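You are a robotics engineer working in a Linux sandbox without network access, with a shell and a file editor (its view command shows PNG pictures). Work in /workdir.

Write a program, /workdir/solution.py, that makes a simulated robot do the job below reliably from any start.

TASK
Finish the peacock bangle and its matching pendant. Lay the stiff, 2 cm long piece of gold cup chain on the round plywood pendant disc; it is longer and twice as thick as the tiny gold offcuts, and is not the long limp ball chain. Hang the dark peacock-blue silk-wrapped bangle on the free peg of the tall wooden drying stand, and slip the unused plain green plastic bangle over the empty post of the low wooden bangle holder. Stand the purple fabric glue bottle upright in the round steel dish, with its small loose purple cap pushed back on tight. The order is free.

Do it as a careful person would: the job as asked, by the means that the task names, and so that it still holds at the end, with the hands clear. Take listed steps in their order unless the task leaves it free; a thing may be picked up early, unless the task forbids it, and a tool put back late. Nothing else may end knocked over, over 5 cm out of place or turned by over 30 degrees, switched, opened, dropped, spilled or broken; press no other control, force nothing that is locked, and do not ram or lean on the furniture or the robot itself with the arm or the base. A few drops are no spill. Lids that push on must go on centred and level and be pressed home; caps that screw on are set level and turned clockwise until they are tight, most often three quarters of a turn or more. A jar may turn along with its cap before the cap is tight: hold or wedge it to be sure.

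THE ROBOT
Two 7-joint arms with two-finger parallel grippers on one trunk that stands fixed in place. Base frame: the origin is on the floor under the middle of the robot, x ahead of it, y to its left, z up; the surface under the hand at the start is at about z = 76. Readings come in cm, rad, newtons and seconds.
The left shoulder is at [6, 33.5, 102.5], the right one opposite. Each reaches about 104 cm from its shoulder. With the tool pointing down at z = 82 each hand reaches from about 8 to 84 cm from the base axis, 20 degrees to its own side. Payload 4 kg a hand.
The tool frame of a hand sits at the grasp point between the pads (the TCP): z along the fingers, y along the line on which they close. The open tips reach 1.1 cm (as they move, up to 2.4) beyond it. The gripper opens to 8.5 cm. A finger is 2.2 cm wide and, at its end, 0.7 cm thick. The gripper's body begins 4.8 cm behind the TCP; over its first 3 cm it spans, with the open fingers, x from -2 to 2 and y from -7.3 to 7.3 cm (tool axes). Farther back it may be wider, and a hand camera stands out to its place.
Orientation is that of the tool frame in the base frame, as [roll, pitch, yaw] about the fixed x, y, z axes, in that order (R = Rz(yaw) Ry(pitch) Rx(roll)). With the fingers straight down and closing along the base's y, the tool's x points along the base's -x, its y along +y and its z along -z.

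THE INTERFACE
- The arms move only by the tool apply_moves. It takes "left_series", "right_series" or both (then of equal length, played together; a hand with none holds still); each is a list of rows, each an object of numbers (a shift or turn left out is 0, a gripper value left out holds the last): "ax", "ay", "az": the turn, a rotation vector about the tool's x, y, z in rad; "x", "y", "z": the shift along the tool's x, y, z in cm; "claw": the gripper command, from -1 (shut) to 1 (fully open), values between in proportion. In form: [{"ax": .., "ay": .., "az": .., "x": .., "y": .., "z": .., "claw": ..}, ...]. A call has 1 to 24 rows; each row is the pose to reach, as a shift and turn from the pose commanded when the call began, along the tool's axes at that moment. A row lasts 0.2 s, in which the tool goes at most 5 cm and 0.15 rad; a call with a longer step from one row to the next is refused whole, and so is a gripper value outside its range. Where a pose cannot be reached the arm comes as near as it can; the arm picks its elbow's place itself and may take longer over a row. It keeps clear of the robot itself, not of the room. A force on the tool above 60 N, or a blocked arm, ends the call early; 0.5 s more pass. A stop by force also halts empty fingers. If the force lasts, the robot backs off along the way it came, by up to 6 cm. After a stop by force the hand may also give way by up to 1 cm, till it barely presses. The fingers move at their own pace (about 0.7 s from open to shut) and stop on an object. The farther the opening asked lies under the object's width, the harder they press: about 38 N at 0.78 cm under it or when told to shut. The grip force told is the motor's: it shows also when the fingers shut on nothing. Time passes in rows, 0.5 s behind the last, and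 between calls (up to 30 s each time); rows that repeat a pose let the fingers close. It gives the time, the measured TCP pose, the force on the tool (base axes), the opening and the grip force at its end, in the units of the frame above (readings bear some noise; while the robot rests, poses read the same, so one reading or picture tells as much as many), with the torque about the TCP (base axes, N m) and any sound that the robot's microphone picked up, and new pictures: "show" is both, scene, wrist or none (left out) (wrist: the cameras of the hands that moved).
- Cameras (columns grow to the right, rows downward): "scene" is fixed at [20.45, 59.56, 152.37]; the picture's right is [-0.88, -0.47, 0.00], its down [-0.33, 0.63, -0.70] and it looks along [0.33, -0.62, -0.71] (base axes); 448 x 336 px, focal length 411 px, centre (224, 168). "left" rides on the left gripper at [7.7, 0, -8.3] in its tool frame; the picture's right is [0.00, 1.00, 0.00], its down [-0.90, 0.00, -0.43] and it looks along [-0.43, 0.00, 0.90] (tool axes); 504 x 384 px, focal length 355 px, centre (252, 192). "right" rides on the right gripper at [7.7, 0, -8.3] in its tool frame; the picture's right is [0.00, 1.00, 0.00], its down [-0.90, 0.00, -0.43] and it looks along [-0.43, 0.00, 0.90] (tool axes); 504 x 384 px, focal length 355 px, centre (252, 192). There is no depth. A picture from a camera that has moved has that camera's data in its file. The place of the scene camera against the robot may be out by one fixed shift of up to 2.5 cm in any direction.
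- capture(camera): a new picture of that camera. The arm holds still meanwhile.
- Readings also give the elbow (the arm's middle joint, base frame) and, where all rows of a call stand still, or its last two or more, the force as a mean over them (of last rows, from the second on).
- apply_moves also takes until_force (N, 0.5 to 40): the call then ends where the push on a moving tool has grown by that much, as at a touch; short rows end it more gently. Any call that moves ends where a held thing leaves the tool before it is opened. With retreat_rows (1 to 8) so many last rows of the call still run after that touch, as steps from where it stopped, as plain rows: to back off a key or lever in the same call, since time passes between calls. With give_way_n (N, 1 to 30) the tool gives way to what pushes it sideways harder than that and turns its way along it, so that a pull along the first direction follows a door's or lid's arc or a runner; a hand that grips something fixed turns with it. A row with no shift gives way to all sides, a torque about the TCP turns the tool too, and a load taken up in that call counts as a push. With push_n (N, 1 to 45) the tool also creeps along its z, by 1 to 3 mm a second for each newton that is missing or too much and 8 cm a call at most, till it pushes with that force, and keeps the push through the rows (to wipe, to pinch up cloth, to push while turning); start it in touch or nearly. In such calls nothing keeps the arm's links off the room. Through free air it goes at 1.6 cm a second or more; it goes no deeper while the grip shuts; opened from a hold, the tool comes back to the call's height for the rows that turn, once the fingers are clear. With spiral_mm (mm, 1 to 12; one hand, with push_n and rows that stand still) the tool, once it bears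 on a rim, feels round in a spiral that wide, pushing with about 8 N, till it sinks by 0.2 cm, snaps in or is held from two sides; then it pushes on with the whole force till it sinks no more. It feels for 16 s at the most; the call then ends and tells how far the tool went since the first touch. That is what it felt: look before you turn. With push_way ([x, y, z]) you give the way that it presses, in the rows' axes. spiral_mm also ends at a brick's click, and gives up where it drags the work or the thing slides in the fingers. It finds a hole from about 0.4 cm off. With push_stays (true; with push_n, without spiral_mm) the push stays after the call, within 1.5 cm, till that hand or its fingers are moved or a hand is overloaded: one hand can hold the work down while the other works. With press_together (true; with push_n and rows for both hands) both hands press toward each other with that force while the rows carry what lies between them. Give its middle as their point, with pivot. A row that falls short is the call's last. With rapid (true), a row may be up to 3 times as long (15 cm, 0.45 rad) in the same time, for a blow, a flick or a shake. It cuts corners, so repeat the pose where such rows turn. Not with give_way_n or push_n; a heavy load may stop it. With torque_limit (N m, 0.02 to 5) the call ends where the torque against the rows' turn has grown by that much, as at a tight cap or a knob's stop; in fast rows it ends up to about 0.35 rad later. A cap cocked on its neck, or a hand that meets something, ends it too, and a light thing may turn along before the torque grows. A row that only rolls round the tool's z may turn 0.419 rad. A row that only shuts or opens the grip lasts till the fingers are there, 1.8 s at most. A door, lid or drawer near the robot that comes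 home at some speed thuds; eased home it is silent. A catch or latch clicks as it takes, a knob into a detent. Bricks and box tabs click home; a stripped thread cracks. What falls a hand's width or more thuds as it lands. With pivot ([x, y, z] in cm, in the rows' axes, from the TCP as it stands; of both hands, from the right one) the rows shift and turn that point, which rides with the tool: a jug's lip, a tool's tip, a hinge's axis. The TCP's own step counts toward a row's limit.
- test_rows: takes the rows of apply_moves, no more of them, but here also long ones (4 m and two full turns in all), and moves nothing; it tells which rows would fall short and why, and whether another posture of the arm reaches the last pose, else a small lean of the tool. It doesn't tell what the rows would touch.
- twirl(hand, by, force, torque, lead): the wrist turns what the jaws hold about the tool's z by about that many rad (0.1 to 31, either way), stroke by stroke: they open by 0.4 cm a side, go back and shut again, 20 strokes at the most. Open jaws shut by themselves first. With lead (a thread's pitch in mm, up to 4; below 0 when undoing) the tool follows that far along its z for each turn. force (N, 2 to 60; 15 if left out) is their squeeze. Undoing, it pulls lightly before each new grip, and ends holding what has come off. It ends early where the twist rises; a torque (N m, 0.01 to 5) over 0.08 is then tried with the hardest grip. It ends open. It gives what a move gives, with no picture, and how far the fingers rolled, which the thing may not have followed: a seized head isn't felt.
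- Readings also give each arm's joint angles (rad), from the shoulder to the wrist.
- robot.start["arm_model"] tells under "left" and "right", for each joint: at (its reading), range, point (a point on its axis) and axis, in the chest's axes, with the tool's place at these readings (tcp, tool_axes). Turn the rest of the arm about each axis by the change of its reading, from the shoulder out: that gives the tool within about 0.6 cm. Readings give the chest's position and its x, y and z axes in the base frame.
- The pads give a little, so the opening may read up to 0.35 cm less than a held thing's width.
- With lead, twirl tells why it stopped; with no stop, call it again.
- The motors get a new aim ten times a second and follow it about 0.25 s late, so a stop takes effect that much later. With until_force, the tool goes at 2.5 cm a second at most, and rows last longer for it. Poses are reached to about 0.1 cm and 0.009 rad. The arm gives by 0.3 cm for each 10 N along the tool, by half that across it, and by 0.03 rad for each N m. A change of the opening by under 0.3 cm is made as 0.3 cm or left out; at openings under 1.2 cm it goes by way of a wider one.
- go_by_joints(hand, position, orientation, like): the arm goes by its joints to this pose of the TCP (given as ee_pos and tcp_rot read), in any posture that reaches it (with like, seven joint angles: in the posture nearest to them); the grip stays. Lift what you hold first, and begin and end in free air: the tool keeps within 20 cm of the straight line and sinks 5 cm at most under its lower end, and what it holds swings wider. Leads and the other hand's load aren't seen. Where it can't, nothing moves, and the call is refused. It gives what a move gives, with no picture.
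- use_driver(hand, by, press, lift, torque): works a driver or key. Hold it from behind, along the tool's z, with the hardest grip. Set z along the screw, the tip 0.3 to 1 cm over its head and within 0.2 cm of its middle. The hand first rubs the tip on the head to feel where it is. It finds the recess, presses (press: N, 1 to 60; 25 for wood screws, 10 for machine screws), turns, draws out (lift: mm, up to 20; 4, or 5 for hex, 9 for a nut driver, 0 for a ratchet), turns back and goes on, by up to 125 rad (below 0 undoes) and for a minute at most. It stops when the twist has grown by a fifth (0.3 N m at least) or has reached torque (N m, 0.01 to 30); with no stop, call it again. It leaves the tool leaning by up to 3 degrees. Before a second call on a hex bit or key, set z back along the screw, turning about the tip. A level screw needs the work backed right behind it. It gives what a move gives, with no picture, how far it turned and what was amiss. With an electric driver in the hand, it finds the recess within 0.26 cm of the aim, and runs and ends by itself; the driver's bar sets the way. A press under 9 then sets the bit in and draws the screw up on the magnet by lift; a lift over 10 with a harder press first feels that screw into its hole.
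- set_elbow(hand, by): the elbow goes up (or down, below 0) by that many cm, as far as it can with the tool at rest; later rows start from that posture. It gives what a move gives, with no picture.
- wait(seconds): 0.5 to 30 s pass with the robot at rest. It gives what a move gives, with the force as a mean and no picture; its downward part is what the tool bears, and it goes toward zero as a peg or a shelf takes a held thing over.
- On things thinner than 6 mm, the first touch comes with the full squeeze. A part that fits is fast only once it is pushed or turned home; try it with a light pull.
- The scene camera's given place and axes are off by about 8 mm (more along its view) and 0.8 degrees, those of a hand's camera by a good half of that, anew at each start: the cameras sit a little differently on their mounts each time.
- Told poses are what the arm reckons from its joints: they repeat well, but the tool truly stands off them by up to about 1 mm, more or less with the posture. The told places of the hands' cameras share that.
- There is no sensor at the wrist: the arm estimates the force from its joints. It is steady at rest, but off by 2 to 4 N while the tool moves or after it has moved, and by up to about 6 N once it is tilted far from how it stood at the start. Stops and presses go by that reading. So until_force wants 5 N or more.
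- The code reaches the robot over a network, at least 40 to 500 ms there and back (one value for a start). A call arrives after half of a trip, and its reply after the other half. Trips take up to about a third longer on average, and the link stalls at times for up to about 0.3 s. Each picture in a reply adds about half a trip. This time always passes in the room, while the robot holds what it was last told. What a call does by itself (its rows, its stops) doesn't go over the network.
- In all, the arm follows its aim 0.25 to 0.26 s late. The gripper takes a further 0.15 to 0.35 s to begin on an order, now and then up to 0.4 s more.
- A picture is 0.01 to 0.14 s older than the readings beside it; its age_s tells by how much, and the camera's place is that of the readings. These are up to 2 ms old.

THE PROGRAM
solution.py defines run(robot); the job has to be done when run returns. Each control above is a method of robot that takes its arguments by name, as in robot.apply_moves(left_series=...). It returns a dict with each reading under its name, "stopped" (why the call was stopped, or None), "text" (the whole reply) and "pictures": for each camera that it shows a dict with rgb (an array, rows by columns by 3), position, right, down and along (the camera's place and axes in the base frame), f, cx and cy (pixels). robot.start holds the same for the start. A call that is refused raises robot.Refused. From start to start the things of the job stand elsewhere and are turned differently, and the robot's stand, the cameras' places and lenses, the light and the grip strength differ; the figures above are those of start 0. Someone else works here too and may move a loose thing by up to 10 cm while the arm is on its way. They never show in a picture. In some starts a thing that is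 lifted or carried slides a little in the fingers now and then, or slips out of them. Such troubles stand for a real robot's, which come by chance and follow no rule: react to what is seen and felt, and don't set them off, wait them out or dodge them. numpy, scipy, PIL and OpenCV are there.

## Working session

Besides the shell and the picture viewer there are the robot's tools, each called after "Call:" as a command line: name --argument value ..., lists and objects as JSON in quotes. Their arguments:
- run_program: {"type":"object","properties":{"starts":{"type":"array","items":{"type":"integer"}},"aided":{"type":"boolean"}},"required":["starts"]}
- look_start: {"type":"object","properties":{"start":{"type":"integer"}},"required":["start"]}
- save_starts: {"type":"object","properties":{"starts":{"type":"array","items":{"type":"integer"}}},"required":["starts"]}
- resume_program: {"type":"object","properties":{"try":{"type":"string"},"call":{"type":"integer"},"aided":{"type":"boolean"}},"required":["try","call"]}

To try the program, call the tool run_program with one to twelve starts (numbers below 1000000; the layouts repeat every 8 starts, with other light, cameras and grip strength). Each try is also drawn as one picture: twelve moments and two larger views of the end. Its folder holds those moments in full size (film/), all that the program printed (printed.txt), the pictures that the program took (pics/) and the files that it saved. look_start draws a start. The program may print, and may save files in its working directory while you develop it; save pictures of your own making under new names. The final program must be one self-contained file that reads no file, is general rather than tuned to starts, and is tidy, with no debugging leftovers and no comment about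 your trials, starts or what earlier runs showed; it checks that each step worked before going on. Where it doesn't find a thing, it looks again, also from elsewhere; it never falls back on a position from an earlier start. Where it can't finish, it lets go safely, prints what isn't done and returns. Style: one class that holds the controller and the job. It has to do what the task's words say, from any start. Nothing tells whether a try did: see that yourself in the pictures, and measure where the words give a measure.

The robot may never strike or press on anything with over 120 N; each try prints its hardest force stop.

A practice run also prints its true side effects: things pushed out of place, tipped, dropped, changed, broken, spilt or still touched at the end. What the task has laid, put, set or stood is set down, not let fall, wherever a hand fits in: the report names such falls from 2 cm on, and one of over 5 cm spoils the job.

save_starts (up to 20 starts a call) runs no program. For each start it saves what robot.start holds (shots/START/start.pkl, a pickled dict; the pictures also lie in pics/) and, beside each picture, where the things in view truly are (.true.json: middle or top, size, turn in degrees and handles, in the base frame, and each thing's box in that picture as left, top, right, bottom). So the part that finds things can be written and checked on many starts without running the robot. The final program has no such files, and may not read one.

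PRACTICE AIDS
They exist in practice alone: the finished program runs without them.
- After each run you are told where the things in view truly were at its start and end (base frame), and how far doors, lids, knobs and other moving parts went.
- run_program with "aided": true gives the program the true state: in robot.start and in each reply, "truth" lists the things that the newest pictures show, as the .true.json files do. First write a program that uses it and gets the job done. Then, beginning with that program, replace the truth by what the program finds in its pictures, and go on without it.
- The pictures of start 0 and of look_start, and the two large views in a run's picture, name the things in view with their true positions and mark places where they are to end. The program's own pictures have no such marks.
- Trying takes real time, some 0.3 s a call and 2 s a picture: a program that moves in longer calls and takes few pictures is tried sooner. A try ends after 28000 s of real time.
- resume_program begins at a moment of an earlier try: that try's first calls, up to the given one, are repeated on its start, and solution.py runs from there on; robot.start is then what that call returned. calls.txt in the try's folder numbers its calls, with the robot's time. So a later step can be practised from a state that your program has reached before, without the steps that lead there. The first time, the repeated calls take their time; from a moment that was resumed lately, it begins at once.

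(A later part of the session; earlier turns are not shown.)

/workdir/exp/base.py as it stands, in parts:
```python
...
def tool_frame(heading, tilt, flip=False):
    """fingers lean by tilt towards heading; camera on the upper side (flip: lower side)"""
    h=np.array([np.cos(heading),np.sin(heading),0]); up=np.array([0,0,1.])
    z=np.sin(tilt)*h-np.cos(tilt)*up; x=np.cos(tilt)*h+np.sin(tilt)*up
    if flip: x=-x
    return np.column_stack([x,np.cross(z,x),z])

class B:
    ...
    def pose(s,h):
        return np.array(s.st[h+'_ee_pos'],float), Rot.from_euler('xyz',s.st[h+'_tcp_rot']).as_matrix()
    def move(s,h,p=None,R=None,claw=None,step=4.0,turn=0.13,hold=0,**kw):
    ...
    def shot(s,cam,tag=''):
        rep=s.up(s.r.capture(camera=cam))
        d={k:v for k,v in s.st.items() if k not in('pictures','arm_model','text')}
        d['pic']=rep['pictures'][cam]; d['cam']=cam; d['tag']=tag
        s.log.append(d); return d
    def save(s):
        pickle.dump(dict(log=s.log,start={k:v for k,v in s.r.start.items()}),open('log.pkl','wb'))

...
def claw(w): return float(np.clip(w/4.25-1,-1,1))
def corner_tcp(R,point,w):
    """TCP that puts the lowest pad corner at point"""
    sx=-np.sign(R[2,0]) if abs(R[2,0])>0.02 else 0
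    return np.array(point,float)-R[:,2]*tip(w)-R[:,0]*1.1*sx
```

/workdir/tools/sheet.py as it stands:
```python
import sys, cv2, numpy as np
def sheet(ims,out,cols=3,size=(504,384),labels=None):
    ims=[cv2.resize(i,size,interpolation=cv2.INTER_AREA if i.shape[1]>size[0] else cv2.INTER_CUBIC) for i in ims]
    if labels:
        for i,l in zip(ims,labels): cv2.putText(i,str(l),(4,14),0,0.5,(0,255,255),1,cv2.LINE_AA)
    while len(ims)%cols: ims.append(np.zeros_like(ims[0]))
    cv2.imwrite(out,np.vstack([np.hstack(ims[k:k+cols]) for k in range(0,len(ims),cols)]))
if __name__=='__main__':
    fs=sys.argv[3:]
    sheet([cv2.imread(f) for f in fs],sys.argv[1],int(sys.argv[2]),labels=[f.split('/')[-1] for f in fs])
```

Call:
run_program --starts '[8]' --aided true

```text
start 8: the program ran to its end; ended at 58 s after 38 calls; force stops 0; side effects: glue bottle/cap is still touched; picture: runs/005_start8/film.png
truly, at the start (base frame, cm): gold cup chain middle [38.6, -6.3, 76.2], turned -48.0 degrees; plywood pendant disc middle [38.7, 14.1, 76.1], turned 116.0 degrees; peacock silk bangle middle [75.1, 9.2, 76.6], turned -90.0 degrees; drying peg top [50.0, -35.5, 92.7], turned -90.0 degrees; plastic bangle middle [73.6, -10.4, 76.6], turned -90.0 degrees; front bangle post top [47.4, 26.0, 77.4], turned -90.0 degrees; fabric glue bottle middle [68.2, -4.7, 77.9], turned 94.0 degrees; steel dish middle [91.0, -20.3, 77.6], turned 58.0 degrees; beaded silk bangle middle [48.2, -24.5, 89.7], turned -90.0 degrees; beaded silk bangle middle [50.6, -24.5, 89.7], turned -90.0 degrees; beaded silk bangle middle [53.0, -24.5, 89.7], turned -90.0 degrees; plastic bangle middle [56.5, 26.1, 82.9], turned -18.0 degrees; glue cap middle [52.0, -4.0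, 77.5], turned -90.0 degrees; plastic bangle middle [56.7, 25.9, 81.7], turned -36.0 degrees; plastic bangle middle [56.6, 26.1, 80.5], turned -54.0 degrees; plastic bangle middle [56.4, 25.8, 79.3], turned -72.0 degrees
truly, at the end (base frame, cm): gold cup chain middle [38.6, -6.3, 76.2], turned -48.0 degrees; plywood pendant disc middle [38.7, 14.1, 76.1], turned 116.0 degrees; peacock silk bangle middle [75.1, 9.2, 76.6], turned -90.0 degrees; drying peg top [49.5, -35.6, 92.7], turned -89.0 degrees; plastic bangle middle [73.6, -10.4, 76.6], turned -90.0 degrees; front bangle post top [47.4, 26.0, 77.4], turned -90.0 degrees; fabric glue bottle middle [91.1, -20.3, 84.0], turned -94.0 degrees; steel dish middle [91.0, -20.3, 77.6], turned 58.0 degrees; glue cap middle [91.0, -20.4, 93.3], turned -112.0 degrees; lid middle [93.0, -33.5, 84.4], turned -90.0 degrees; bead jar middle [93.0, -33.5, 80.4], turned -90.0 degrees; silk thread spool middle [80.3, -7.0, 77.4], turned 166.0 degrees; silk thread spool middle [84.0, -4.9, 77.4], turned 165.0 degrees; lid middle [92.5, -42.5, 84.4], turned -90.0 degrees; tweezers middle [68.5, -24.4, 76.4], turned -2.0 degrees; tweezer leg middle [67.3, -24.9, 76.4], turned to -0.0 degrees (shut 0.0, open 5.0)
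truly, parts that move: tweezer leg turns from 0 (shut) to 5 (open) degrees: -0 at the start, -0 to -0 on the way, -0 at the end
e bottle [91.1, -20.4, 84.0] -94.0 0
    T steel dish [91.0, -20.3, 77.6] 58.0 0
right move [ 90.49 -20.46  84.41] err [0. 0. 0.] 0.001 stop None F [0.4, 0.8, 2.3] open 7.0 0.2 q [0.108, 1.129, -0.04, 1.389, 0.061, -0.6, 0.0] t 35.5
    T fabric glue bottle [91.1, -20.3, 84.0] -94.0 0
    T steel dish [91.0, -20.3, 77.6] 58.0 0
right move [ 83.09 -21.77  87.15] err [-0.1   0.06  0.01] 0.0023 stop None F [1.2, 0.7, 3.1] open 7.0 0.1 q [0.096, 0.981, -0.044, 1.707, 0.056, -0.766, 0.01] t 37.0
right move [ 83.09 -21.77 105.15] err [ 0.03  0.04 -0.06] 0.0026 stop None F [0.0, 0.2, 1.2] open 7.0 0.2 q [0.08, 0.639, -0.089, 1.304, 0.058, 0.332, 0.0] t 39.1
    T fabric glue bottle [91.1, -20.3, 84.0] -94.0 0
    T steel dish [91.0, -20.3, 77.6] 58.0 0
right move [ 62.   0. 105.] err [ 0.   -0.03 -0.12] 0.0038 stop None F [0.7, 0.3, 1.3] open 7.0 0.0 q [0.375, 0.368, -0.166, 1.864, 0.068, -0.042, 0.01] t 41.9
right move [50.85 -4.75 99.11] err [-0.02 -0.02 -0.02] 0.0035 stop None F [0.5, 2.0, 2.8] open 4.01 0.0 q [0.454, 0.258, -0.108, 2.311, -0.002, -0.384, 0.037] t 43.5
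right move [50.85 -4.75 84.11] err [-0.01  0.05 -0.01] 0.0046 stop None F [0.5, 0.3, 2.3] open 4.01 0.0 q [0.482, 0.757, -0.084, 2.423, -0.002, -0.998, 0.068] t 45.0
right move [50.85 -4.75 79.11] err [-0.02  0.01  0.01] 0.0061 stop None F [0.5, 0.5, 2.6] open 4.01 0.1 q [0.494, 0.932, -0.075, 2.405, -0.009, -1.155, 0.072] t 48.0
right move [50.83 -4.74 79.12] err [-0.02  0.01 -0.02] 0.002 stop None F [0.6, 0.5, 2.6] open 1.16 38.8 q [0.494, 0.932, -0.075, 2.405, -0.01, -1.155, 0.072] t 49.7
    ["right joints allow a turn about the tool's z of: [5.236, -5.061]"]
    T glue cap [52.0, -4.0, 77.5] -89.0 0
right move [50.85 -4.75 99.11] err [ 0.04 -0.01  0.07] 0.0035 stop None F [0.4, 1.8, 1.5] open 1.16 38.7 q [0.44, 0.257, -0.122, 2.306, -0.009, -0.375, 0.045] t 52.0
    T glue cap [52.1, -4.0, 97.5] -89.0 0
right move [ 75.  -5. 100.] err [ 0.06  0.07 -0.17] 0.0035 stop None F [0.4, 1.8, 1.3] open 1.16 38.5 q [0.005, 0.684, -0.463, 1.573, 0.389, 0.01, -0.037] t 54.5
right move [ 89.65 -20.54  99.91] err [-0.01  0.06 -0.06] 0.0099 stop None F [0.1, -0.1, 2.3] open 1.16 38.3 q [0.052, 0.833, -0.162, 1.182, 0.279, 0.185, -0.171] t 56.4
right move [ 89.65 -20.54  94.91] err [-0.03 -0.03 -0.03] 0.0034 stop None F [0.6, 0.2, 1.9] open 1.16 39.7 q [0.098, 0.885, -0.075, 1.244, 0.272, 0.054, -0.209] t 57.9
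    T fabric glue bottle [91.1, -20.3, 84.0] -94.0 0
    T glue cap [91.0, -20.4, 93.3] -112.0 0
```

```bash
cd /workdir; d=$(ls -d runs/*/ | tail -1); head -18 $d/printed.txt | cut -c1-300; tail -3 $d/calls.txt; python3 tools/sheet.py view/a.png 4 $(ls $d/pics/*.png | grep -v 000_ | tail -12)
```

```text
left joints [ 45  45 112] err [-0.02  0.03  0.05] stop None q [-0.281, -0.079, 0.073, 1.787, -0.084, 1.007, 0.215] t 7.1
right move [ 67.8   -4.71 103.46] err [-0.05  0.09  0.06] 0.0061 stop None F [0.7, -0.3, 2.4] open 8.53 0.1 q [0.284, 0.747, -0.511, 0.929, 0.548, 1.258, 2.491] t 9.4
right move [67.8  -4.71 88.46] err [ 0.12  0.02 -0.1 ] 0.0046 stop None F [1.1, 0.2, 0.2] open 6.05 0.0 q [0.271, 0.85, -0.443, 1.232, 0.641, 0.873, 2.327] t 11.0
right move [67.8  -4.71 78.46] err [-0.03  0.    0.03] 0.004 stop None F [-0.1, -0.5, 2.0] open 6.05 0.0 q [0.305, 0.97, -0.36, 1.318, 0.726, 0.67, 2.213] t 15.6
right move [67.77 -4.71 78.49] err [ 0.01 -0.03  0.05] 0.0022 stop None F [-0.3, -0.5, 2.1] open 3.81 38.7 q [0.307, 0.97, -0.36, 1.316, 0.726, 0.672, 2.213] t 17.1
right move [67.8  -4.71 98.46] err [ 0.   -0.07  0.02] 0.0036 stop None F [1.1, -0.5, -0.3] open 3.81 38.4 q [0.26, 0.77, -0.513, 1.058, 0.581, 1.124, 2.433] t 18.8
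right move [72.8  -7.78 98.48] err [-0.01  0.09  0.06] 0.0051 stop None F [0.2, 0.1, 0.1] open 3.81 39.2 q [0.356, 0.646, -0.161, 1.356, 0.56, 0.597, 1.361] t 21.4
right move [ 77.8  -10.78  98.48] err [ 0.02 -0.08 -0.03] 0.0015 stop None F [-0.8, 0.9, 0.5] open 3.81 38.5 q [0.586, 0.668, 0.346, 1.569, 0.272, 0.023, 0.503] t 24.0
right move [ 82.8  -13.78  98.48] err [-0.02  0.05 -0.05] 0.0024 stop None F [-0.6, 1.1, 2.2] open 3.81 38.9 q [0.333, 0.773, 0.079, 1.648, -0.168, -0.497, 0.063] t 26.5
    T fabric glue bottle [83.4, -13.7, 98.0] -94.0 0
right move [ 90.44 -20.4   97.91] err [ 0.05  0.08 -0.08] 0.0053 stop None F [0.2, 1.1, 2.1] open 3.81 38.7 q [0.108, 0.89, -0.045, 1.396, 0.059, -0.365, -0.003] t 28.8
right move [ 90.44 -20.4   85.91] err [-0.03  0.06 -0.01] 0.0093 stop None F [-0.5, 0.2, 3.1] open 3.81 39.0 q [0.106, 1.098, -0.047, 1.4, 0.063, -0.572, -0.005] t 31.1
right move [ 90.44 -20.4   82.91] err [ 0.05 -0.06  1.5 ] 0.002 stop stopped in row 9 (right hand): the force on the tool changed by as much as was asked; the commanded pose now lies on the row's line, as far along as the tool got F [0.3, 0.9, 2.7] open 3.81 38.8 q [0.108, 1.129, -0.04, 1.389, 0.061
    ["right joints allow a turn about the tool's z of: [5.76, -5.76]", "stopped in row 9 (right hand): the force on the tool changed by as much as was asked; the commanded pose now lies on the row's line, as far along as the tool got"]
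    T fabric glue bottle [91.1, -20.4, 84.0] -94.0 0
    T steel dish [91.0, -20.3, 77.6] 58.0 0
right move [ 90.49 -20.46  84.41] err [0. 0. 0.] 0.001 stop None F [0.4, 0.8, 2.3] open 7.0 0.2 q [0.108, 1.129, -0.04, 1.389, 0.061, -0.6, 0.0] t 35.5
    T fabric glue bottle [91.1, -20.3, 84.0] -94.0 0
36 57.9 s apply_moves
37 58.1 s capture
38 58.3 s capture
```

View /workdir/view/a.png

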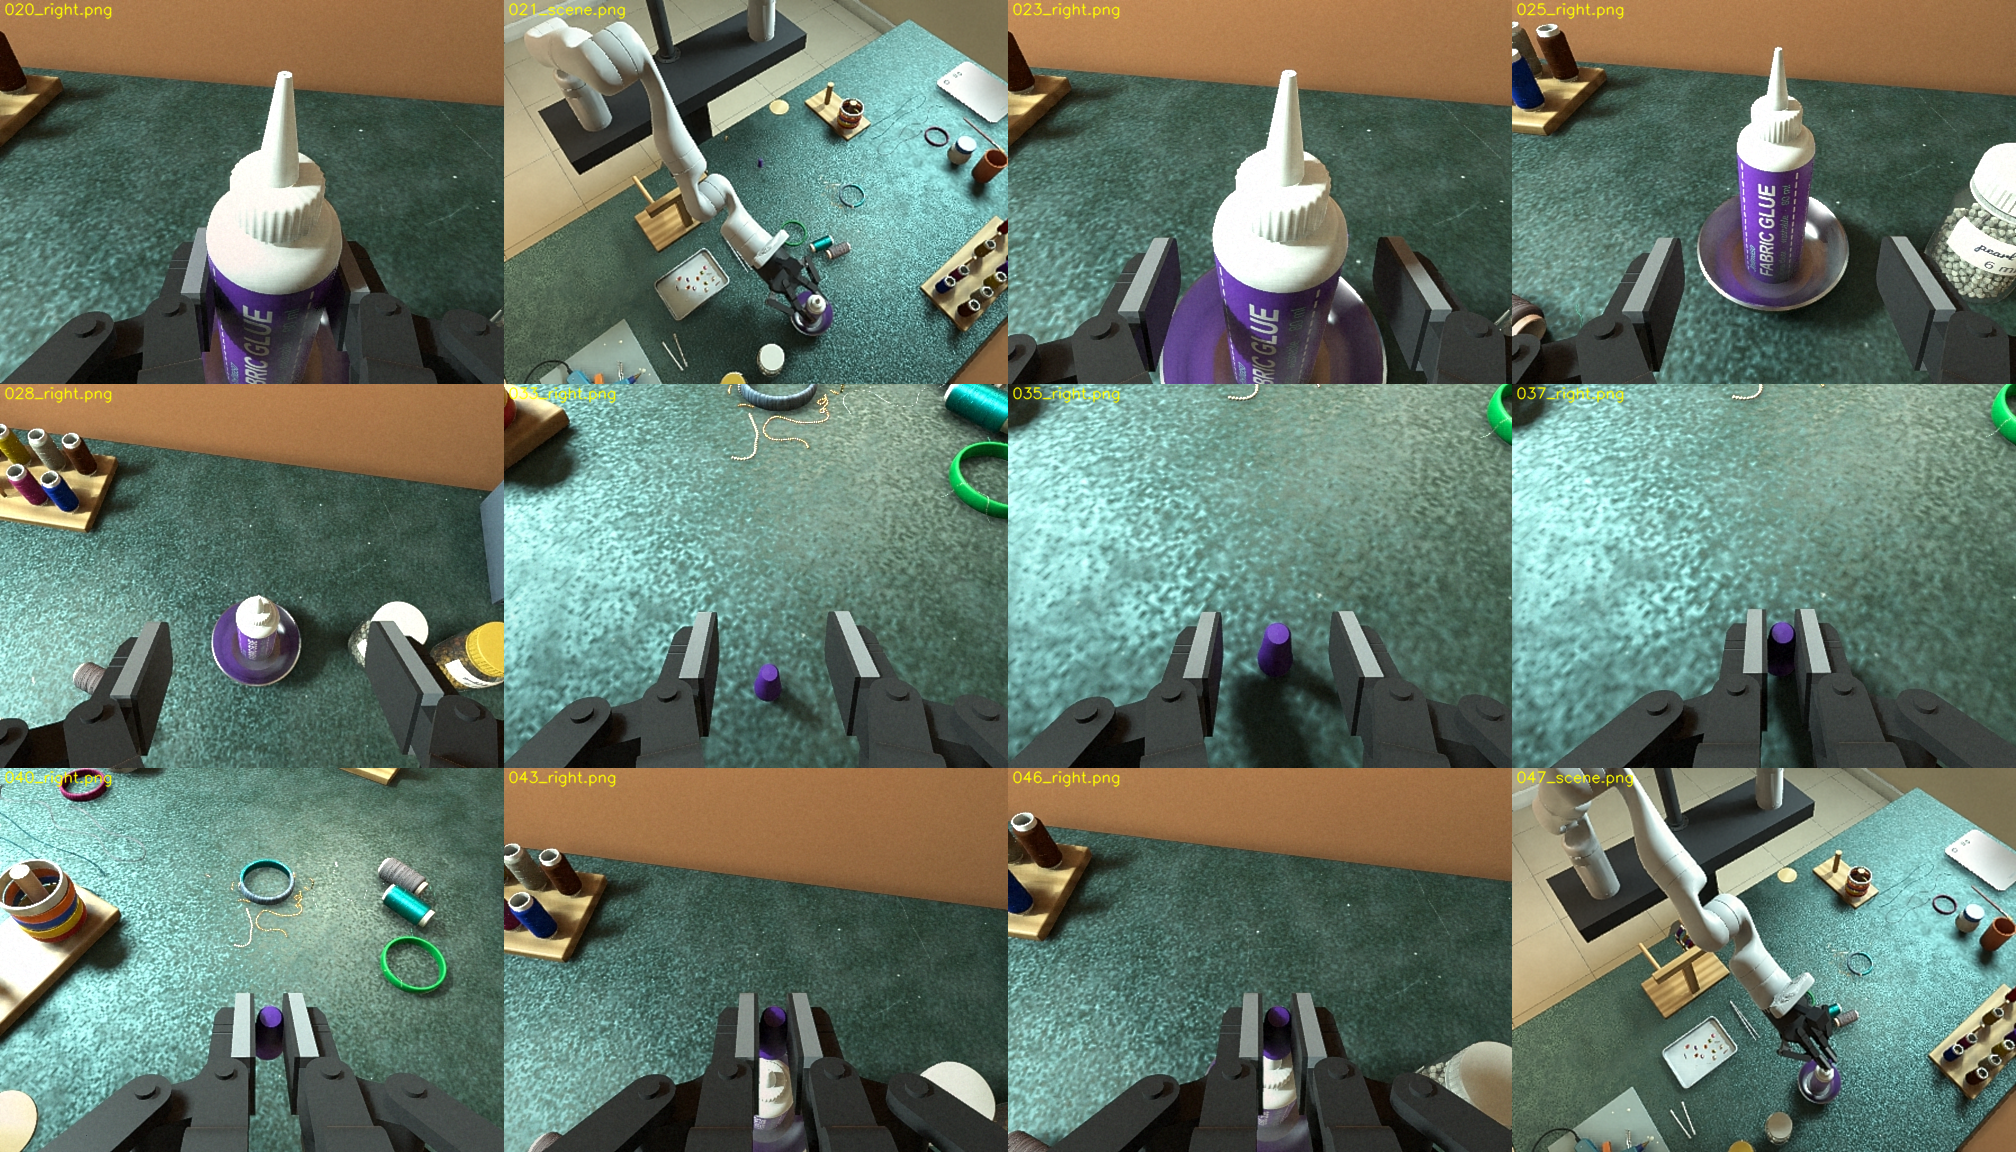

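```bash
cd /workdir; cat exp/base.py > solution.py; cat >> solution.py <<'E'

def run(robot):
    b=B(robot); D=np.radians; Z=np.array([0,0,1.])
    def say(): 
        print('   ',[l for l in b.st['text'].split('\n') if not l.startswith(('left_','right_','chest','time')) and 'allow' not in l])
    def truth(*names):
        for t in b.st.get('truth',[]):
            if any(n in t['name'] for n in names): print('    T',{k:v for k,v in t.items() if k not in('box','size')})
    try:
        p,R=b.pose('right'); p=p+[0.1,0.1,0]
        b.move('left',[70,15,100],tool_frame(D(-50),D(70)))
        b.move('left',[84,-8,91],tool_frame(D(-55),D(70))); b.shot('left'); truth('cap','bottle')
        b.move('right',p,R)
        b.move('right',p-Z*4.5,R,until_force=5,step=0.25); say(); b.shot('left'); truth('cap','bottle')
        for f in (10,15,20,30,40):
            b.move('right',hold=6,push_n=f,push_way=[float(a) for a in R.T@-Z]); say(); b.shot('left'); truth('cap','bottle')
        b.move('right',claw=claw(3)); b.shot('left'); b.shot('right'); truth('cap','bottle')
        p,R=b.pose('right'); b.move('right',p-R[:,2]*6,R); b.shot('left'); b.shot('right'); truth('cap','bottle')
    finally:
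        b.save()
E
```

```text
(no output)
```

Call:
resume_program --try "005_start8" --call 38 --aided true

```text
start 8: the program ran to its end; ended at 86 s after 22 calls; force stops 0; side effects: none; picture: runs/006_start8/film.png
truly, at the start (base frame, cm): gold cup chain middle [38.6, -6.3, 76.2], turned -48.0 degrees; plywood pendant disc middle [38.7, 14.1, 76.1], turned 116.0 degrees; peacock silk bangle middle [75.1, 9.2, 76.6], turned -90.0 degrees; drying peg top [50.0, -35.5, 92.7], turned -90.0 degrees; plastic bangle middle [73.6, -10.4, 76.6], turned -90.0 degrees; front bangle post top [47.4, 26.0, 77.4], turned -90.0 degrees; fabric glue bottle middle [68.2, -4.7, 77.9], turned 94.0 degrees; steel dish middle [91.0, -20.3, 77.6], turned 58.0 degrees; beaded silk bangle middle [48.2, -24.5, 89.7], turned -90.0 degrees; beaded silk bangle middle [50.6, -24.5, 89.7], turned -90.0 degrees; beaded silk bangle middle [53.0, -24.5, 89.7], turned -90.0 degrees; plastic bangle middle [56.5, 26.1, 82.9], turned -18.0 degrees; glue cap middle [52.0, -4.0, 77.5], turned -90.0 degrees; plastic bangle middle [56.7, 25.9, 81.7], turned -36.0 degrees; plastic bangle middle [56.6, 26.1, 80.5], turned -54.0 degrees; plastic bangle middle [56.4, 25.8, 79.3], turned -72.0 degrees
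truly, at the end (base frame, cm): plywood pendant disc middle [38.7, 14.1, 76.1], turned 116.0 degrees; drying peg top [49.5, -35.6, 92.7], turned -89.0 degrees; front bangle post top [47.4, 26.0, 77.4], turned -90.0 degrees; fabric glue bottle middle [91.6, -20.2, 84.0], turned -93.0 degrees; steel dish middle [91.2, -20.2, 77.6], turned 58.0 degrees; glue cap middle [91.6, -20.2, 90.3], turned -111.0 degrees; silk thread spool middle [84.0, -4.9, 77.4], turned 165.0 degrees; silk thread spool middle [80.3, -7.0, 77.4], turned 166.0 degrees; lid middle [93.0, -33.5, 84.4], turned -90.0 degrees; bead jar middle [93.0, -33.5, 80.4], turned -90.0 degrees; lid middle [92.5, -42.5, 84.4], turned -90.0 degrees; tweezers middle [68.5, -24.4, 76.4], turned -2.0 degrees; tweezer leg middle [67.3, -24.9, 76.4], turned to -0.0 degrees (shut 0.0, open 5.0); bead jar middle [92.5, -42.5, 80.4], turned -90.0 degrees; silk thread spool middle [105.2, 7.1, 80.2], turned 145.0 degrees; stone tray middle [68.5, -37.5, 76.7], turned -90.0 degrees
truly, parts that move: tweezer leg turns from 0 (shut) to 5 (open) degrees: -0 at the start, -0 to -0 on the way, -0 at the end
2, 90.2], 'yaw': -112.0, 'tilt': 1, 'foot_top_z': [88.7, 91.7]}
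right move [ 89.89 -20.45  91.85] err [ 0.14  0.1  -0.03] 0.0082 stop None F [-2.1, 0.0, 19.3] open 1.16 38.9 q [0.127, 0.937, -0.023, 1.272, 0.253, -0.059, -0.22] t 76.6
    []
    T {'name': 'fabric glue bottle', 'centre': [91.4, -20.2, 84.0], 'yaw': -94.0, 'tilt': 1, 'foot_top_z': [76.6, 91.3]}
    T {'name': 'glue cap', 'centre': [91.5, -20.1, 90.2], 'yaw': -112.0, 'tilt': 2, 'foot_top_z': [88.7, 91.7]}
right move [ 90.03 -20.35  91.82] err [0.2  0.1  0.04] 0.0205 stop stopped in row 7 (right hand): the arm was blocked; the commanded pose is now the measured one F [-1.6, 1.0, 5.2] open 1.16 39.2 q [0.129, 0.941, -0.017, 1.279, 0.246, -0.091, -0.218] t 79.4
    ['stops so far: 1', 'stopped in row 7 (right hand): the arm was blocked; the commanded pose is now the measured one']
    T {'name': 'fabric glue bottle', 'centre': [91.6, -20.1, 84.0], 'yaw': -94.0, 'tilt': 2, 'foot_top_z': [76.7, 91.4]}
    T {'name': 'glue cap', 'centre': [91.7, -20.0, 90.3], 'yaw': -111.0, 'tilt': 2, 'foot_top_z': [88.8, 91.8]}
right move [ 90.23 -20.25  91.86] err [ 1.02  0.17 -0.04] 0.062 stop stopped in row 7 (right hand): the arm was blocked; the commanded pose is now the measured one F [-1.5, 1.2, 4.9] open 1.16 39.0 q [0.147, 0.965, 0.017, 1.286, 0.222, -0.187, -0.215] t 82.2
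    ['stops so far: 2', 'stopped in row 7 (right hand): the arm was blocked; the commanded pose is now the measured one']
    T {'name': 'fabric glue bottle', 'centre': [92.3, -20.0, 84.1], 'yaw': -93.0, 'tilt': 6, 'foot_top_z': [76.6, 91.6]}
    T {'name': 'glue cap', 'centre': [92.9, -19.8, 90.4], 'yaw': -111.0, 'tilt': 4, 'foot_top_z': [88.8, 91.9]}
right move [ 91.25 -20.08  91.82] err [ 0.02 -0.01 -0.25] 0.002 stop None F [0.2, 1.2, 2.4] open 3.03 0.1 q [0.147, 0.969, 0.019, 1.286, 0.22, -0.192, -0.216] t 83.8
    T {'name': 'fabric glue bottle', 'centre': [91.6, -20.2, 84.0], 'yaw': -93.0, 'tilt': 0, 'foot_top_z': [76.7, 91.3]}
    T {'name': 'glue cap', 'centre': [91.6, -20.2, 90.3], 'yaw': -111.0, 'tilt': 0, 'foot_top_z': [88.8, 91.7]}
right move [ 86.08 -21.    94.43] err [-0.04  0.02  0.12] 0.002 stop None F [0.0, 0.1, 2.7] open 3.03 0.0 q [0.157, 0.826, 0.04, 1.504, 0.202, -0.269, -0.204] t 85.5
    T {'name': 'fabric glue bottle', 'centre': [91.6, -20.2, 84.0], 'yaw': -93.0, 'tilt': 0, 'foot_top_z': [76.7, 91.3]}
    T {'name': 'glue cap', 'centre': [91.6, -20.2, 90.3], 'yaw': -111.0, 'tilt': 0, 'foot_top_z': [88.8, 91.7]}
```

```bash
cd /workdir; d=$(ls -d runs/*/ | tail -1); head -22 $d/printed.txt | cut -c1-330; python3 tools/sheet.py view/a.png 4 $(ls $d/pics/*.png | grep -v 000_ | tail -11 | sed -n '1,4p;7p;8p;10p;11p')
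```

```text
left move [ 70.  15. 100.] err [ 0.   -0.03  0.01] 0.0024 stop None F [1.4, -0.5, 0.3] open 8.53 0.0 q [-0.215, 0.684, -0.176, 1.803, -1.798, 0.834, 2.485] t 62.0
left move [84. -8. 91.] err [-0.04  0.06 -0.02] 0.0058 stop None F [1.1, 1.8, 3.3] open 8.53 0.1 q [0.188, 1.152, -0.197, 1.061, -1.712, 0.56, 2.208] t 64.4
    T {'name': 'fabric glue bottle', 'centre': [91.1, -20.3, 84.0], 'yaw': -94.0, 'tilt': 0, 'foot_top_z': [76.7, 91.3]}
    T {'name': 'glue cap', 'centre': [91.0, -20.4, 93.3], 'yaw': -112.0, 'tilt': 0, 'foot_top_z': [91.8, 94.8]}
right move [ 89.74 -20.51  94.91] err [ 0.05 -0.02  0.03] 0.002 stop None F [1.3, 0.7, 2.1] open 1.16 38.6 q [0.099, 0.888, -0.075, 1.237, 0.272, 0.058, -0.209] t 65.6
right move [ 89.74 -20.51  90.41] err [0.03 0.03 1.58] 0.002 stop stopped in row 16 (right hand): the force on the tool changed by as much as was asked; the commanded pose now lies on the row's line, as far along as the tool got F [-0.3, 0.9, 3.4] open 1.16 38.7 q [0.115, 0.927, -0.045, 1.258, 0.262, -0.005, -0.215] t 69.5
    ["stopped in row 16 (right hand): the force on the tool changed by as much as was asked; the commanded pose now lies on the row's line, as far along as the tool got"]
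    T {'name': 'fabric glue bottle', 'centre': [91.1, -20.3, 84.0], 'yaw': -94.0, 'tilt': 0, 'foot_top_z': [76.7, 91.3]}
    T {'name': 'glue cap', 'centre': [91.2, -20.3, 90.4], 'yaw': -112.0, 'tilt': 0, 'foot_top_z': [88.9, 91.9]}
right move [ 89.77 -20.48  91.99] err [ 0.05  0.04 -0.05] 0.013 stop None F [-0.4, 1.3, 9.9] open 1.16 39.1 q [0.12, 0.929, -0.033, 1.267, 0.258, -0.031, -0.218] t 71.8
    []
    T {'name': 'fabric glue bottle', 'centre': [91.2, -20.3, 84.0], 'yaw': -94.0, 'tilt': 0, 'foot_top_z': [76.7, 91.3]}
    T {'name': 'glue cap', 'centre': [91.2, -20.3, 90.3], 'yaw': -112.0, 'tilt': 1, 'foot_top_z': [88.8, 91.8]}
right move [ 89.82 -20.44  91.94] err [ 0.07 -0.01 -0.09] 0.007 stop None F [-1.5, 0.5, 14.7] open 1.16 38.7 q [0.122, 0.932, -0.03, 1.271, 0.257, -0.044, -0.218] t 74.2
    ['heard: snap']
    T {'name': 'fabric glue bottle', 'centre': [91.3, -20.3, 84.0], 'yaw': -94.0, 'tilt': 1, 'foot_top_z': [76.6, 91.3]}
    T {'name': 'glue cap', 'centre': [91.3, -20.2, 90.2], 'yaw': -112.0, 'tilt': 1, 'foot_top_z': [88.7, 91.7]}
right move [ 89.89 -20.45  91.85] err [ 0.14  0.1  -0.03] 0.0082 stop None F [-2.1, 0.0, 19.3] open 1.16 38.9 q [0.127, 0.937, -0.023, 1.272, 0.253, -0.059, -0.22] t 76.6
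    []
    T {'name': 'fabric glue bottle', 'centre': [91.4, -20.2, 84.0], 'yaw': -94.0, 'tilt': 1, 'foot_top_z': [76.6, 91.3]}
    T {'name': 'glue cap', 'centre': [91.5, -20.1, 90.2], 'yaw': -112.0, 'tilt': 2, 'foot_top_z': [88.7, 91.7]}
right move [ 90.03 -20.35  91.82] err [0.2  0.1  0.04] 0.0205 stop stopped in row 7 (right hand): the arm was blocked; the commanded pose is now the measured one F [-1.6, 1.0, 5.2] open 1.16 39.2 q [0.129, 0.941, -0.017, 1.279, 0.246, -0.091, -0.218] t 79.4
```

View /workdir/view/a.png

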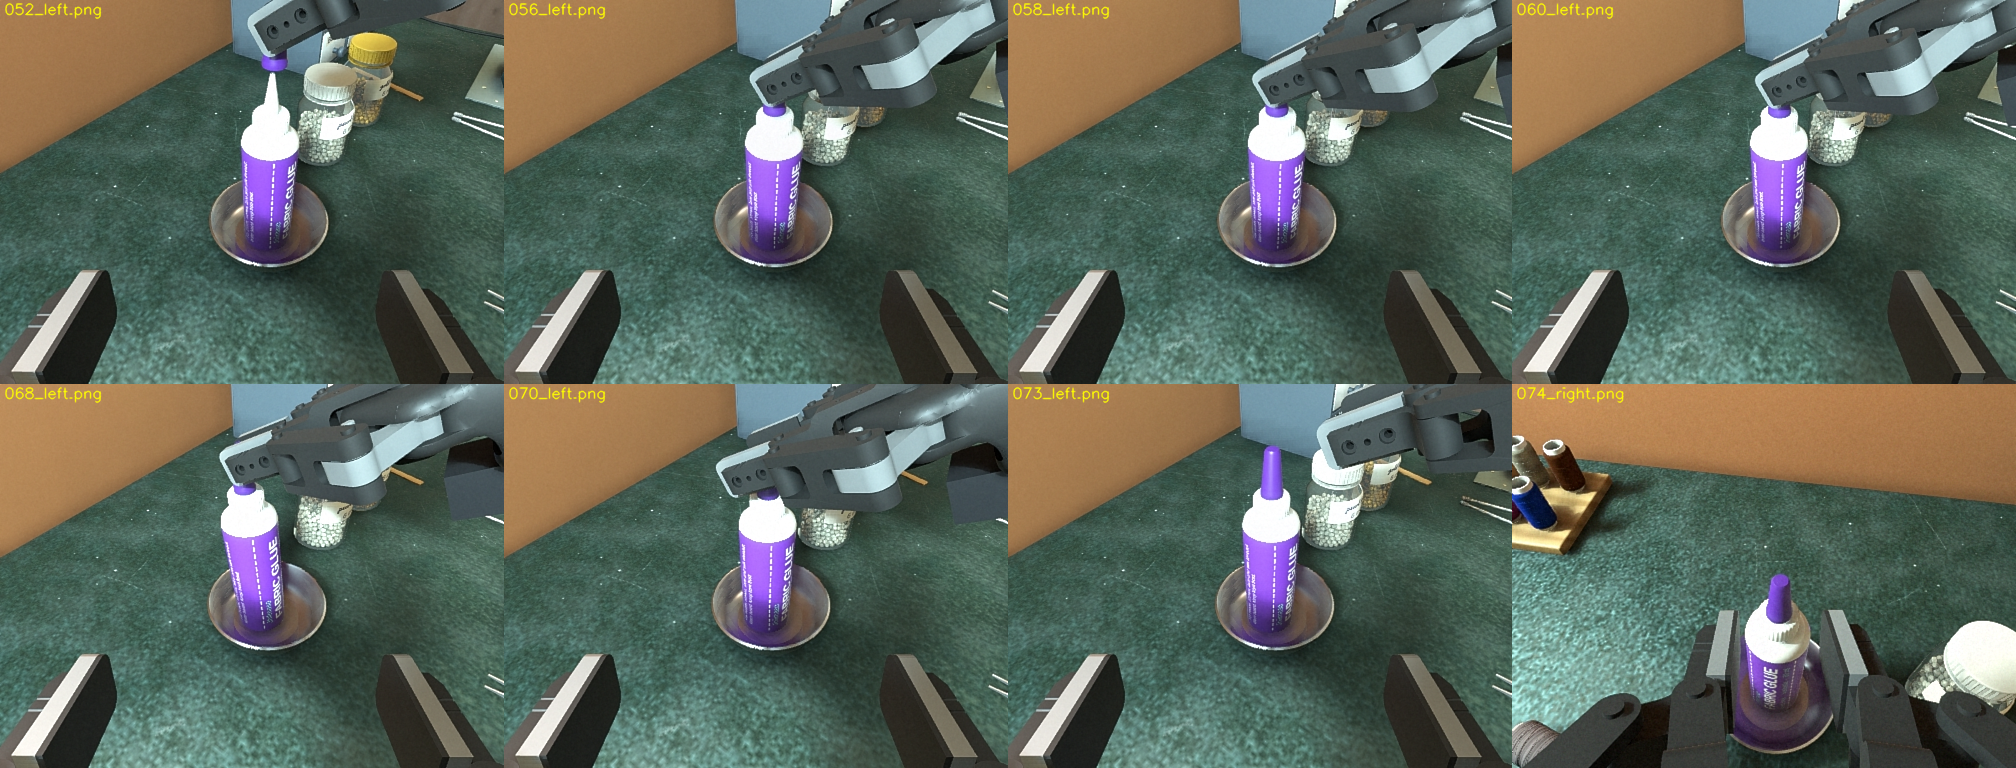

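```bash
cd /workdir
cat exp/base.py > solution.py; cat >> solution.py <<'E'

def run(robot):
    b=B(robot); D=np.radians; Z=np.array([0,0,1.])
    def say(): 
        print('   ',[l for l in b.st['text'].split('\n') if not l.startswith(('left_','right_','chest','time')) and 'allow' not in l])
    def truth(*names):
        for t in b.st.get('truth',[]):
            if any(n in t['name'] for n in names) and t.get('centre',[0,0,0])[0]!=56.5: print('    T',t['name'],t.get('centre'),t.get('yaw'),t.get('tilt'))
    try:
        p,R=b.pose('right'); b.move('right',[80,-15,108],tool_frame(D(10),D(40)),claw=1)
        b.move('left',[70,15,105],tool_frame(D(-30),D(50))); b.move('left',[60,35,108],tool_frame(D(0),D(30)))
        # green
        R=tool_frame(D(15),D(40)); tcp=corner_tcp(R,[73.6,-10.4,76.2],6.8)
        b.move('right',tcp+Z*22,R); b.move('right',tcp+Z*8,R); b.shot('right')
        b.move('right',tcp,R,until_force=8)
        b.move('right',claw=-1); say(); b.shot('right')
        b.move('right',tcp+Z*20,R); b.shot('right'); truth('plastic')
        b.move('left',[45,62,108],tool_frame(D(30),D(30)))
        R=tool_frame(D(50),D(40)); tcp=corner_tcp(R,[47.4,26,77.6],6.8)
        b.move('right',tcp+Z*18,R); b.move('right',tcp+Z*9,R); b.shot('right')
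        b.move('right',tcp+Z*2,R,until_force=6); b.shot('right')
        b.move('right',tcp-Z*1,R,until_force=5,step=0.3); say(); b.shot('right'); truth('plastic')
        b.move('right',claw=1); b.move('right',tcp+Z*14,R); b.shot('right'); truth('plastic')
        b.move('right',[60,-10,110],tool_frame(D(20),D(30)))
        b.move('right',[45,-60,112],tool_frame(D(-20),D(25)))
        # peacock
        R=tool_frame(D(-20),D(45)); tcp=corner_tcp(R,[75.1,9.2,76.2],7.0)
        b.move('left',tcp+Z*25,R); b.move('left',tcp+Z*8,R); b.shot('left')
        b.move('left',tcp,R,until_force=8)
        b.move('left',claw=-1); say(); b.shot('left')
        b.move('left',tcp+Z*25,R); b.shot('left'); truth('peacock')
        off=R.T@(np.array([75.1,9.2,76.65])-tcp)
        R=Rot.from_rotvec([-D(25),0,0]).as_matrix()@tool_frame(0,D(45))
        ring=lambda c: np.array(c)-R@off
        b.move('left',ring([42,-10,103]),R); b.move('left',ring([42,-35.6,103]),R); b.shot('left')
        b.move('left',ring([42,-35.6,92]),R); b.shot('left'); b.shot('scene')
        b.move('left',ring([49.5,-35.6,92]),R,until_force=5); b.shot('left'); truth('peacock','peg')
        b.move('left',ring([49.5,-35.6,89.3]),R,until_force=5,step=0.3); say(); b.shot('left'); truth('peacock','peg')
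        b.move('left',claw=1); b.shot('left'); truth('peacock','peg')
        p,_=b.pose('left'); b.move('left',p-R[:,2]*9,R); b.shot('left'); truth('peacock','peg')
        # chain
        b.move('left',[45,-5,103],tool_frame(D(-48),D(20)))
        R=tool_frame(D(-48),D(0)); tcp=corner_tcp(R,[38.6,-6.3,76.05],1.0)
        b.move('left',tcp+Z*8,R,claw=claw(2.0)); b.shot('left')
        b.move('left',tcp+Z*1,R); b.move('left',tcp-Z*1,R,until_force=5,step=0.2); say()
        p,_=b.pose('left'); b.move('left',p+Z*0.05,R); b.shot('left')
        b.move('left',claw=-1); say(); b.shot('left'); truth('chain')
        b.move('left',tcp+Z*4,R); b.shot('left'); truth('chain')
        tcp=corner_tcp(R,[38.7,14.1,76.35],1.0)
        b.move('left',tcp+Z*3,R); b.move('left',tcp-Z*1,R,until_force=5,step=0.2); b.shot('left')
        p,_=b.pose('left'); b.move('left',p+Z*0.1,R); b.move('left',claw=claw(1.5)); b.move('left',tcp+Z*8,R); b.shot('left'); truth('chain','disc')
    finally:
        b.save()
E
```

```text
(no output)
```

Call:
resume_program --try "006_start8" --call 60 --aided true

```text
start 8: the program ran to its end; ended at 183 s after 64 calls; force stops 0; side effects: none; picture: runs/007_start8/film.png
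truly, at the start (base frame, cm): gold cup chain middle [38.6, -6.3, 76.2], turned -48.0 degrees; plywood pendant disc middle [38.7, 14.1, 76.1], turned 116.0 degrees; peacock silk bangle middle [75.1, 9.2, 76.6], turned -90.0 degrees; drying peg top [50.0, -35.5, 92.7], turned -90.0 degrees; plastic bangle middle [73.6, -10.4, 76.6], turned -90.0 degrees; front bangle post top [47.4, 26.0, 77.4], turned -90.0 degrees; fabric glue bottle middle [68.2, -4.7, 77.9], turned 94.0 degrees; steel dish middle [91.0, -20.3, 77.6], turned 58.0 degrees; beaded silk bangle middle [48.2, -24.5, 89.7], turned -90.0 degrees; beaded silk bangle middle [50.6, -24.5, 89.7], turned -90.0 degrees; beaded silk bangle middle [53.0, -24.5, 89.7], turned -90.0 degrees; plastic bangle middle [56.5, 26.1, 82.9], turned -18.0 degrees; glue cap middle [52.0, -4.0, 77.5], turned -90.0 degrees; plastic bangle middle [56.7, 25.9, 81.7], turned -36.0 degrees; plastic bangle middle [56.6, 26.1, 80.5], turned -54.0 degrees; plastic bangle middle [56.4, 25.8, 79.3], turned -72.0 degrees
truly, at the end (base frame, cm): gold cup chain middle [38.7, 14.0, 76.5], turned -48.0 degrees; plywood pendant disc middle [38.7, 14.1, 76.1], turned 116.0 degrees; peacock silk bangle middle [43.5, -36.0, 77.7], turned -86.0 degrees; drying peg top [50.3, -35.7, 92.7], turned -87.0 degrees; plastic bangle middle [47.4, 25.9, 78.0], turned -54.0 degrees; front bangle post top [47.4, 26.0, 77.4], turned -90.0 degrees; fabric glue bottle middle [91.6, -20.2, 84.0], turned -93.0 degrees; steel dish middle [91.2, -20.2, 77.6], turned 58.0 degrees; bangle holder middle [51.9, 26.0, 80.6], turned -90.0 degrees; plastic bangle middle [56.4, 26.0, 82.9], turned -18.0 degrees; plastic bangle middle [56.6, 25.8, 81.7], turned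 -36.0 degrees; plastic bangle middle [56.5, 26.0, 80.5], turned -54.0 degrees; plastic bangle middle [56.4, 25.8, 79.3], turned -72.0 degrees; plastic bangle middle [56.5, 26.0, 78.1], turned -90.0 degrees; silk strand middle [63.7, 40.1, 76.1]; beaded silk bangle middle [47.9, -24.7, 89.7], turned -87.0 degrees
truly, parts that move: tweezer leg turns from 0 (shut) to 5 (open) degrees: -0 at the start, -0 to -0 on the way, -0 at the end; kitchen scale tare button slides from 0 (shut) to 2 (open) mm: -0 at the start, -0 to -0 on the way, -0 at the end
.6 -6.3 86.5] err [ 0.05 -0.02 -0.06] 0.0085 stop None F [1.3, -0.4, 1.2] open 1.97 0.1 q [0.485, 0.77, -0.686, 1.525, 0.543, 1.044, -0.478] t 164.4
left move [38.6 -6.3 79.5] err [ 0.04 -0.02 -0.08] 0.0063 stop None F [1.8, -0.3, 1.6] open 1.97 0.1 q [0.515, 0.869, -0.618, 1.585, 0.602, 0.888, -0.52] t 165.8
left move [38.6 -6.3 77.5] err [0.   0.09 0.91] 0.0041 stop stopped in row 8 (left hand): the force on the tool changed by as much as was asked; the commanded pose now lies on the row's line, as far along as the tool got F [0.6, -0.6, 2.0] open 1.97 0.8 q [0.52, 0.881, -0.606, 1.595, 0.613, 0.866, -0.522] t 168.2
    ['stops so far: 2', "stopped in row 8 (left hand): the force on the tool changed by as much as was asked; the commanded pose now lies on the row's line, as far along as the tool got"]
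left move [38.6  -6.21 78.46] err [ 0.01 -0.01 -0.05] 0.0041 stop None F [0.9, -0.6, 1.7] open 1.97 0.1 q [0.52, 0.881, -0.606, 1.593, 0.613, 0.864, -0.522] t 169.1
left move [38.61 -6.22 78.41] err [-0.03 -0.04  0.04] 0.0092 stop None F [-0.6, -0.4, 0.1] open 0.37 34.1 q [0.522, 0.881, -0.604, 1.593, 0.611, 0.864, -0.529] t 170.8
    ['stops so far: 2']
    T gold cup chain [38.6, -6.4, 76.2] -48.0 0
left move [38.6 -6.3 82.5] err [-0.03 -0.02 -0.01] 0.0062 stop None F [-0.5, 0.0, 1.7] open 0.37 34.7 q [0.503, 0.815, -0.639, 1.573, 0.567, 0.939, -0.49] t 172.2
    T gold cup chain [38.6, -6.4, 80.2] -48.0 1
left move [38.7 14.1 81.8] err [0.05 0.01 0.16] 0.0064 stop None F [0.4, 1.9, 1.0] open 0.37 34.5 q [0.051, 0.621, -0.668, 2.035, 0.609, 0.689, -0.271] t 174.3
left move [38.7 14.1 77.8] err [-0.01  0.01  0.91] 0.0084 stop stopped in row 19 (left hand): the force on the tool changed by as much as was asked; the commanded pose now lies on the row's line, as far along as the tool got F [-1.1, 0.6, 0.9] open 0.37 34.3 q [0.112, 0.681, -0.588, 2.058, 0.674, 0.604, -0.339] t 178.8
left move [38.69 14.11 78.81] err [0.02 0.04 0.01] 0.0065 stop None F [-0.5, 1.6, 1.5] open 0.37 34.2 q [0.099, 0.675, -0.593, 2.065, 0.672, 0.592, -0.33] t 179.9
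left move [38.71 14.15 78.82] err [ 0.01 -0.01  0.  ] 0.0 stop None F [-0.5, 1.7, 1.4] open 1.5 0.1 q [0.099, 0.675, -0.593, 2.065, 0.672, 0.592, -0.33] t 181.2
left move [38.7 14.1 86.8] err [ 0.   -0.02 -0.07] 0.0036 stop None F [-0.7, 2.3, -0.9] open 1.5 0.1 q [-0.016, 0.529, -0.75, 1.984, 0.496, 0.813, -0.175] t 182.3
    T gold cup chain [38.7, 14.0, 76.5] -48.0 0
    T plywood pendant disc [38.7, 14.1, 76.1] 116.0 0
```

```bash
cd /workdir; d=$(ls -d runs/*/ | tail -1); cat $d/printed.txt | grep -v 'bangle \[56' | sed 's/the commanded pose now lies on the row.s line, as far along as the tool got//; s/the force on the tool changed by as much as was asked/FORCE/; s/ q \[.*//' | head -48| cut -c1-200; python3 tools/sheet.py view/a.png 5 $(ls $d/pics/*.png | grep -v 000_ | tail -23 | sed '1d;8d;19d')
```

```text
right move [ 80. -15. 108.] err [0.14 0.01 0.01] 0.0036 stop None F [0.4, 0.9, 0.7] open 8.47 0.1
left move [ 70.  15. 105.] err [-0.01  0.07 -0.05] 0.0051 stop None F [1.0, 1.2, 3.0] open 8.53 0.1
left move [ 60.  35. 108.] err [-0.02 -0.14  0.22] 0.0049 stop None F [-0.3, 0.7, 1.9] open 8.53 0.0
right move [ 73.36 -10.46 100.2 ] err [-0.02  0.01  0.04] 0.0044 stop None F [1.1, 0.9, 1.8] open 8.47 0.2
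right move [ 73.36 -10.46  86.2 ] err [ 0.01 -0.04 -0.01] 0.0044 stop None F [1.3, 0.7, 1.4] open 8.47 0.0
right move [ 73.36 -10.46  78.2 ] err [ 0.03  0.01 -0.07] 0.0098 stop None F [-0.3, 0.5, 2.5] open 8.47 0.0
right move [ 73.39 -10.45  78.13] err [0.   0.01 0.04] 0.001 stop None F [-0.2, 0.5, 2.5] open 6.8 38.8
    ['stops so far: 2']
right move [ 73.36 -10.46  98.2 ] err [-0.18  0.08 -0.04] 0.0034 stop None F [0.7, 0.4, 2.1] open 6.8 38.8
    T plastic bangle [73.4, -10.4, 96.6] -89.0 0
left move [ 45.  62. 108.] err [-0.15 -0.01  0.03] 0.007 stop None F [2.5, -1.0, 1.5] open 8.53 0.0
right move [47.24 25.81 97.6 ] err [-0.06 -0.07  0.09] 0.0049 stop None F [1.7, 1.7, 0.7] open 6.8 39.0
right move [47.24 25.81 88.6 ] err [0.12 0.04 0.01] 0.0063 stop None F [1.0, 1.5, 0.9] open 6.8 38.9
right move [47.24 25.81 81.6 ] err [-0.14 -0.01 -0.02] 0.0045 stop None F [1.7, 0.9, 1.7] open 6.8 38.5
right move [47.24 25.81 78.6 ] err [ 0.07 -0.08  1.01] 0.0045 stop stopped in row 9 (right hand): FORCE;  F [0.9, 0.3, 2.2] open 6.8 38.7
    ['stops so far: 2', "stopped in row 9 (right hand): FORCE; "]
    T plastic bangle [47.4, 25.9, 78.1] -54.0 0
right move [47.31 25.73 79.61] err [-0.04  0.01 -0.01] 0.0 stop None F [0.8, 0.2, 1.3] open 8.47 0.1
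right move [47.24 25.81 93.6 ] err [-0.07 -0.01  0.07] 0.0038 stop None F [1.1, 1.9, 1.3] open 8.47 0.1
    T plastic bangle [47.4, 25.9, 78.0] -54.0 1
right move [ 60. -10. 110.] err [-0.03  0.15  0.22] 0.0063 stop None F [-1.0, 0.5, 0.4] open 8.47 0.0
right move [ 45. -60. 112.] err [-0.29 -0.04  0.05] 0.0025 stop None F [-0.2, 0.4, 2.1] open 8.47 0.1
left move [ 74.74   9.33 103.13] err [ 0.01 -0.04 -0.01] 0.0033 stop None F [0.1, -0.1, 1.0] open 8.53 0.0
left move [74.74  9.33 86.13] err [-0.09 -0.02 -0.04] 0.0005 stop None F [0.5, -1.3, 3.0] open 8.53 0.0
left move [74.74  9.33 78.13] err [ 0.03  0.   -0.  ] 0.0047 stop None F [0.7, 0.2, 2.1] open 8.53 0.1
left move [74.77  9.33 78.13] err [-0.03 -0.09  0.22] 0.0066 stop None F [-1.7, 2.3, 5.3] open 4.49 34.0
    ['stops so far: 2']
left move [ 74.74   9.33 103.13] err [ 0.06 -0.01 -0.11] 0.0061 stop None F [1.4, 0.9, 0.2] open 4.35 32.7
    T peacock silk bangle [75.4, 9.1, 101.2] -89.0 1
left move [ 41.62  -9.37 104.35] err [-0.02  0.11 -0.05] 0.0048 stop None F [1.8, 0.2, -0.9] open 4.35 33.1
left move [ 41.62 -34.97 104.35] err [ 0.07 -0.09 -0.11] 0.0042 stop None F [0.6, 2.2, 1.8] open 4.35 32.8
left move [ 41.62 -34.97  93.35] err [ 0.04 -0.13  0.61] 0.0192 stop None F [3.6, 0.7, 6.4] open 4.39 32.9
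left move [ 49.12 -34.97  93.35] err [-7.33 -0.07  0.36] 0.0148 stop stopped in row 1 (left hand): FORCE;  F [0.6, 0.9, 0.8] open 4.39 32.0
    T peacock silk bangle [42.4, -35.8, 92.1] -69.0 34
    T drying peg None -88.0 None
left move [ 49.12 -34.97  90.65] err [-6.4  -0.23  2.91] 0.0224 stop stopped in row 6 (left hand): FORCE;  F [2.5, -1.2, 2.4] open 4.35 32.7
    ['stops so far: 2', "stopped in row 6 (left hand): FORCE; "]
    T peacock silk bangle [43.4, -35.9, 91.9] -69.0 35
    T drying peg None -86.0 None
left move [ 42.72 -35.2   93.56] err [-0.1   0.05 -0.14] 0.0038 stop None F [1.0, 1.5, 2.8] open 8.47 0.0
    T peacock silk bangle [43.5, -36.0, 77.7] -86.0 19
    T drying peg None -87.0 None
left move [ 36.26 -32.46  99.19] err [0.04 0.02 0.02] 0.004 stop None F [0.6, 1.6, 1.3] open 8.47 0.1
    T peacock silk bangle [43.5, -36.0, 77.7] -86.0 19
    T drying peg None -87.0 None
left move [ 45.  -5. 103.] err [-0.2   0.03  0.14] 0.0042 stop None F [-1.7, 0.6, 2.1] open 8.47 0.0
left move [38.6 -6.3 86.5] err [ 0.05 -0.02 -0.06] 0.0085 stop None F [1.3, -0.4, 1.2] open 1.97 0.1
left move [38.6 -6.3 79.5] err [ 0.04 -0.02 -0.08] 0.0063 stop None F [1.8, -0.3, 1.6] open 1.97 0.1
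```

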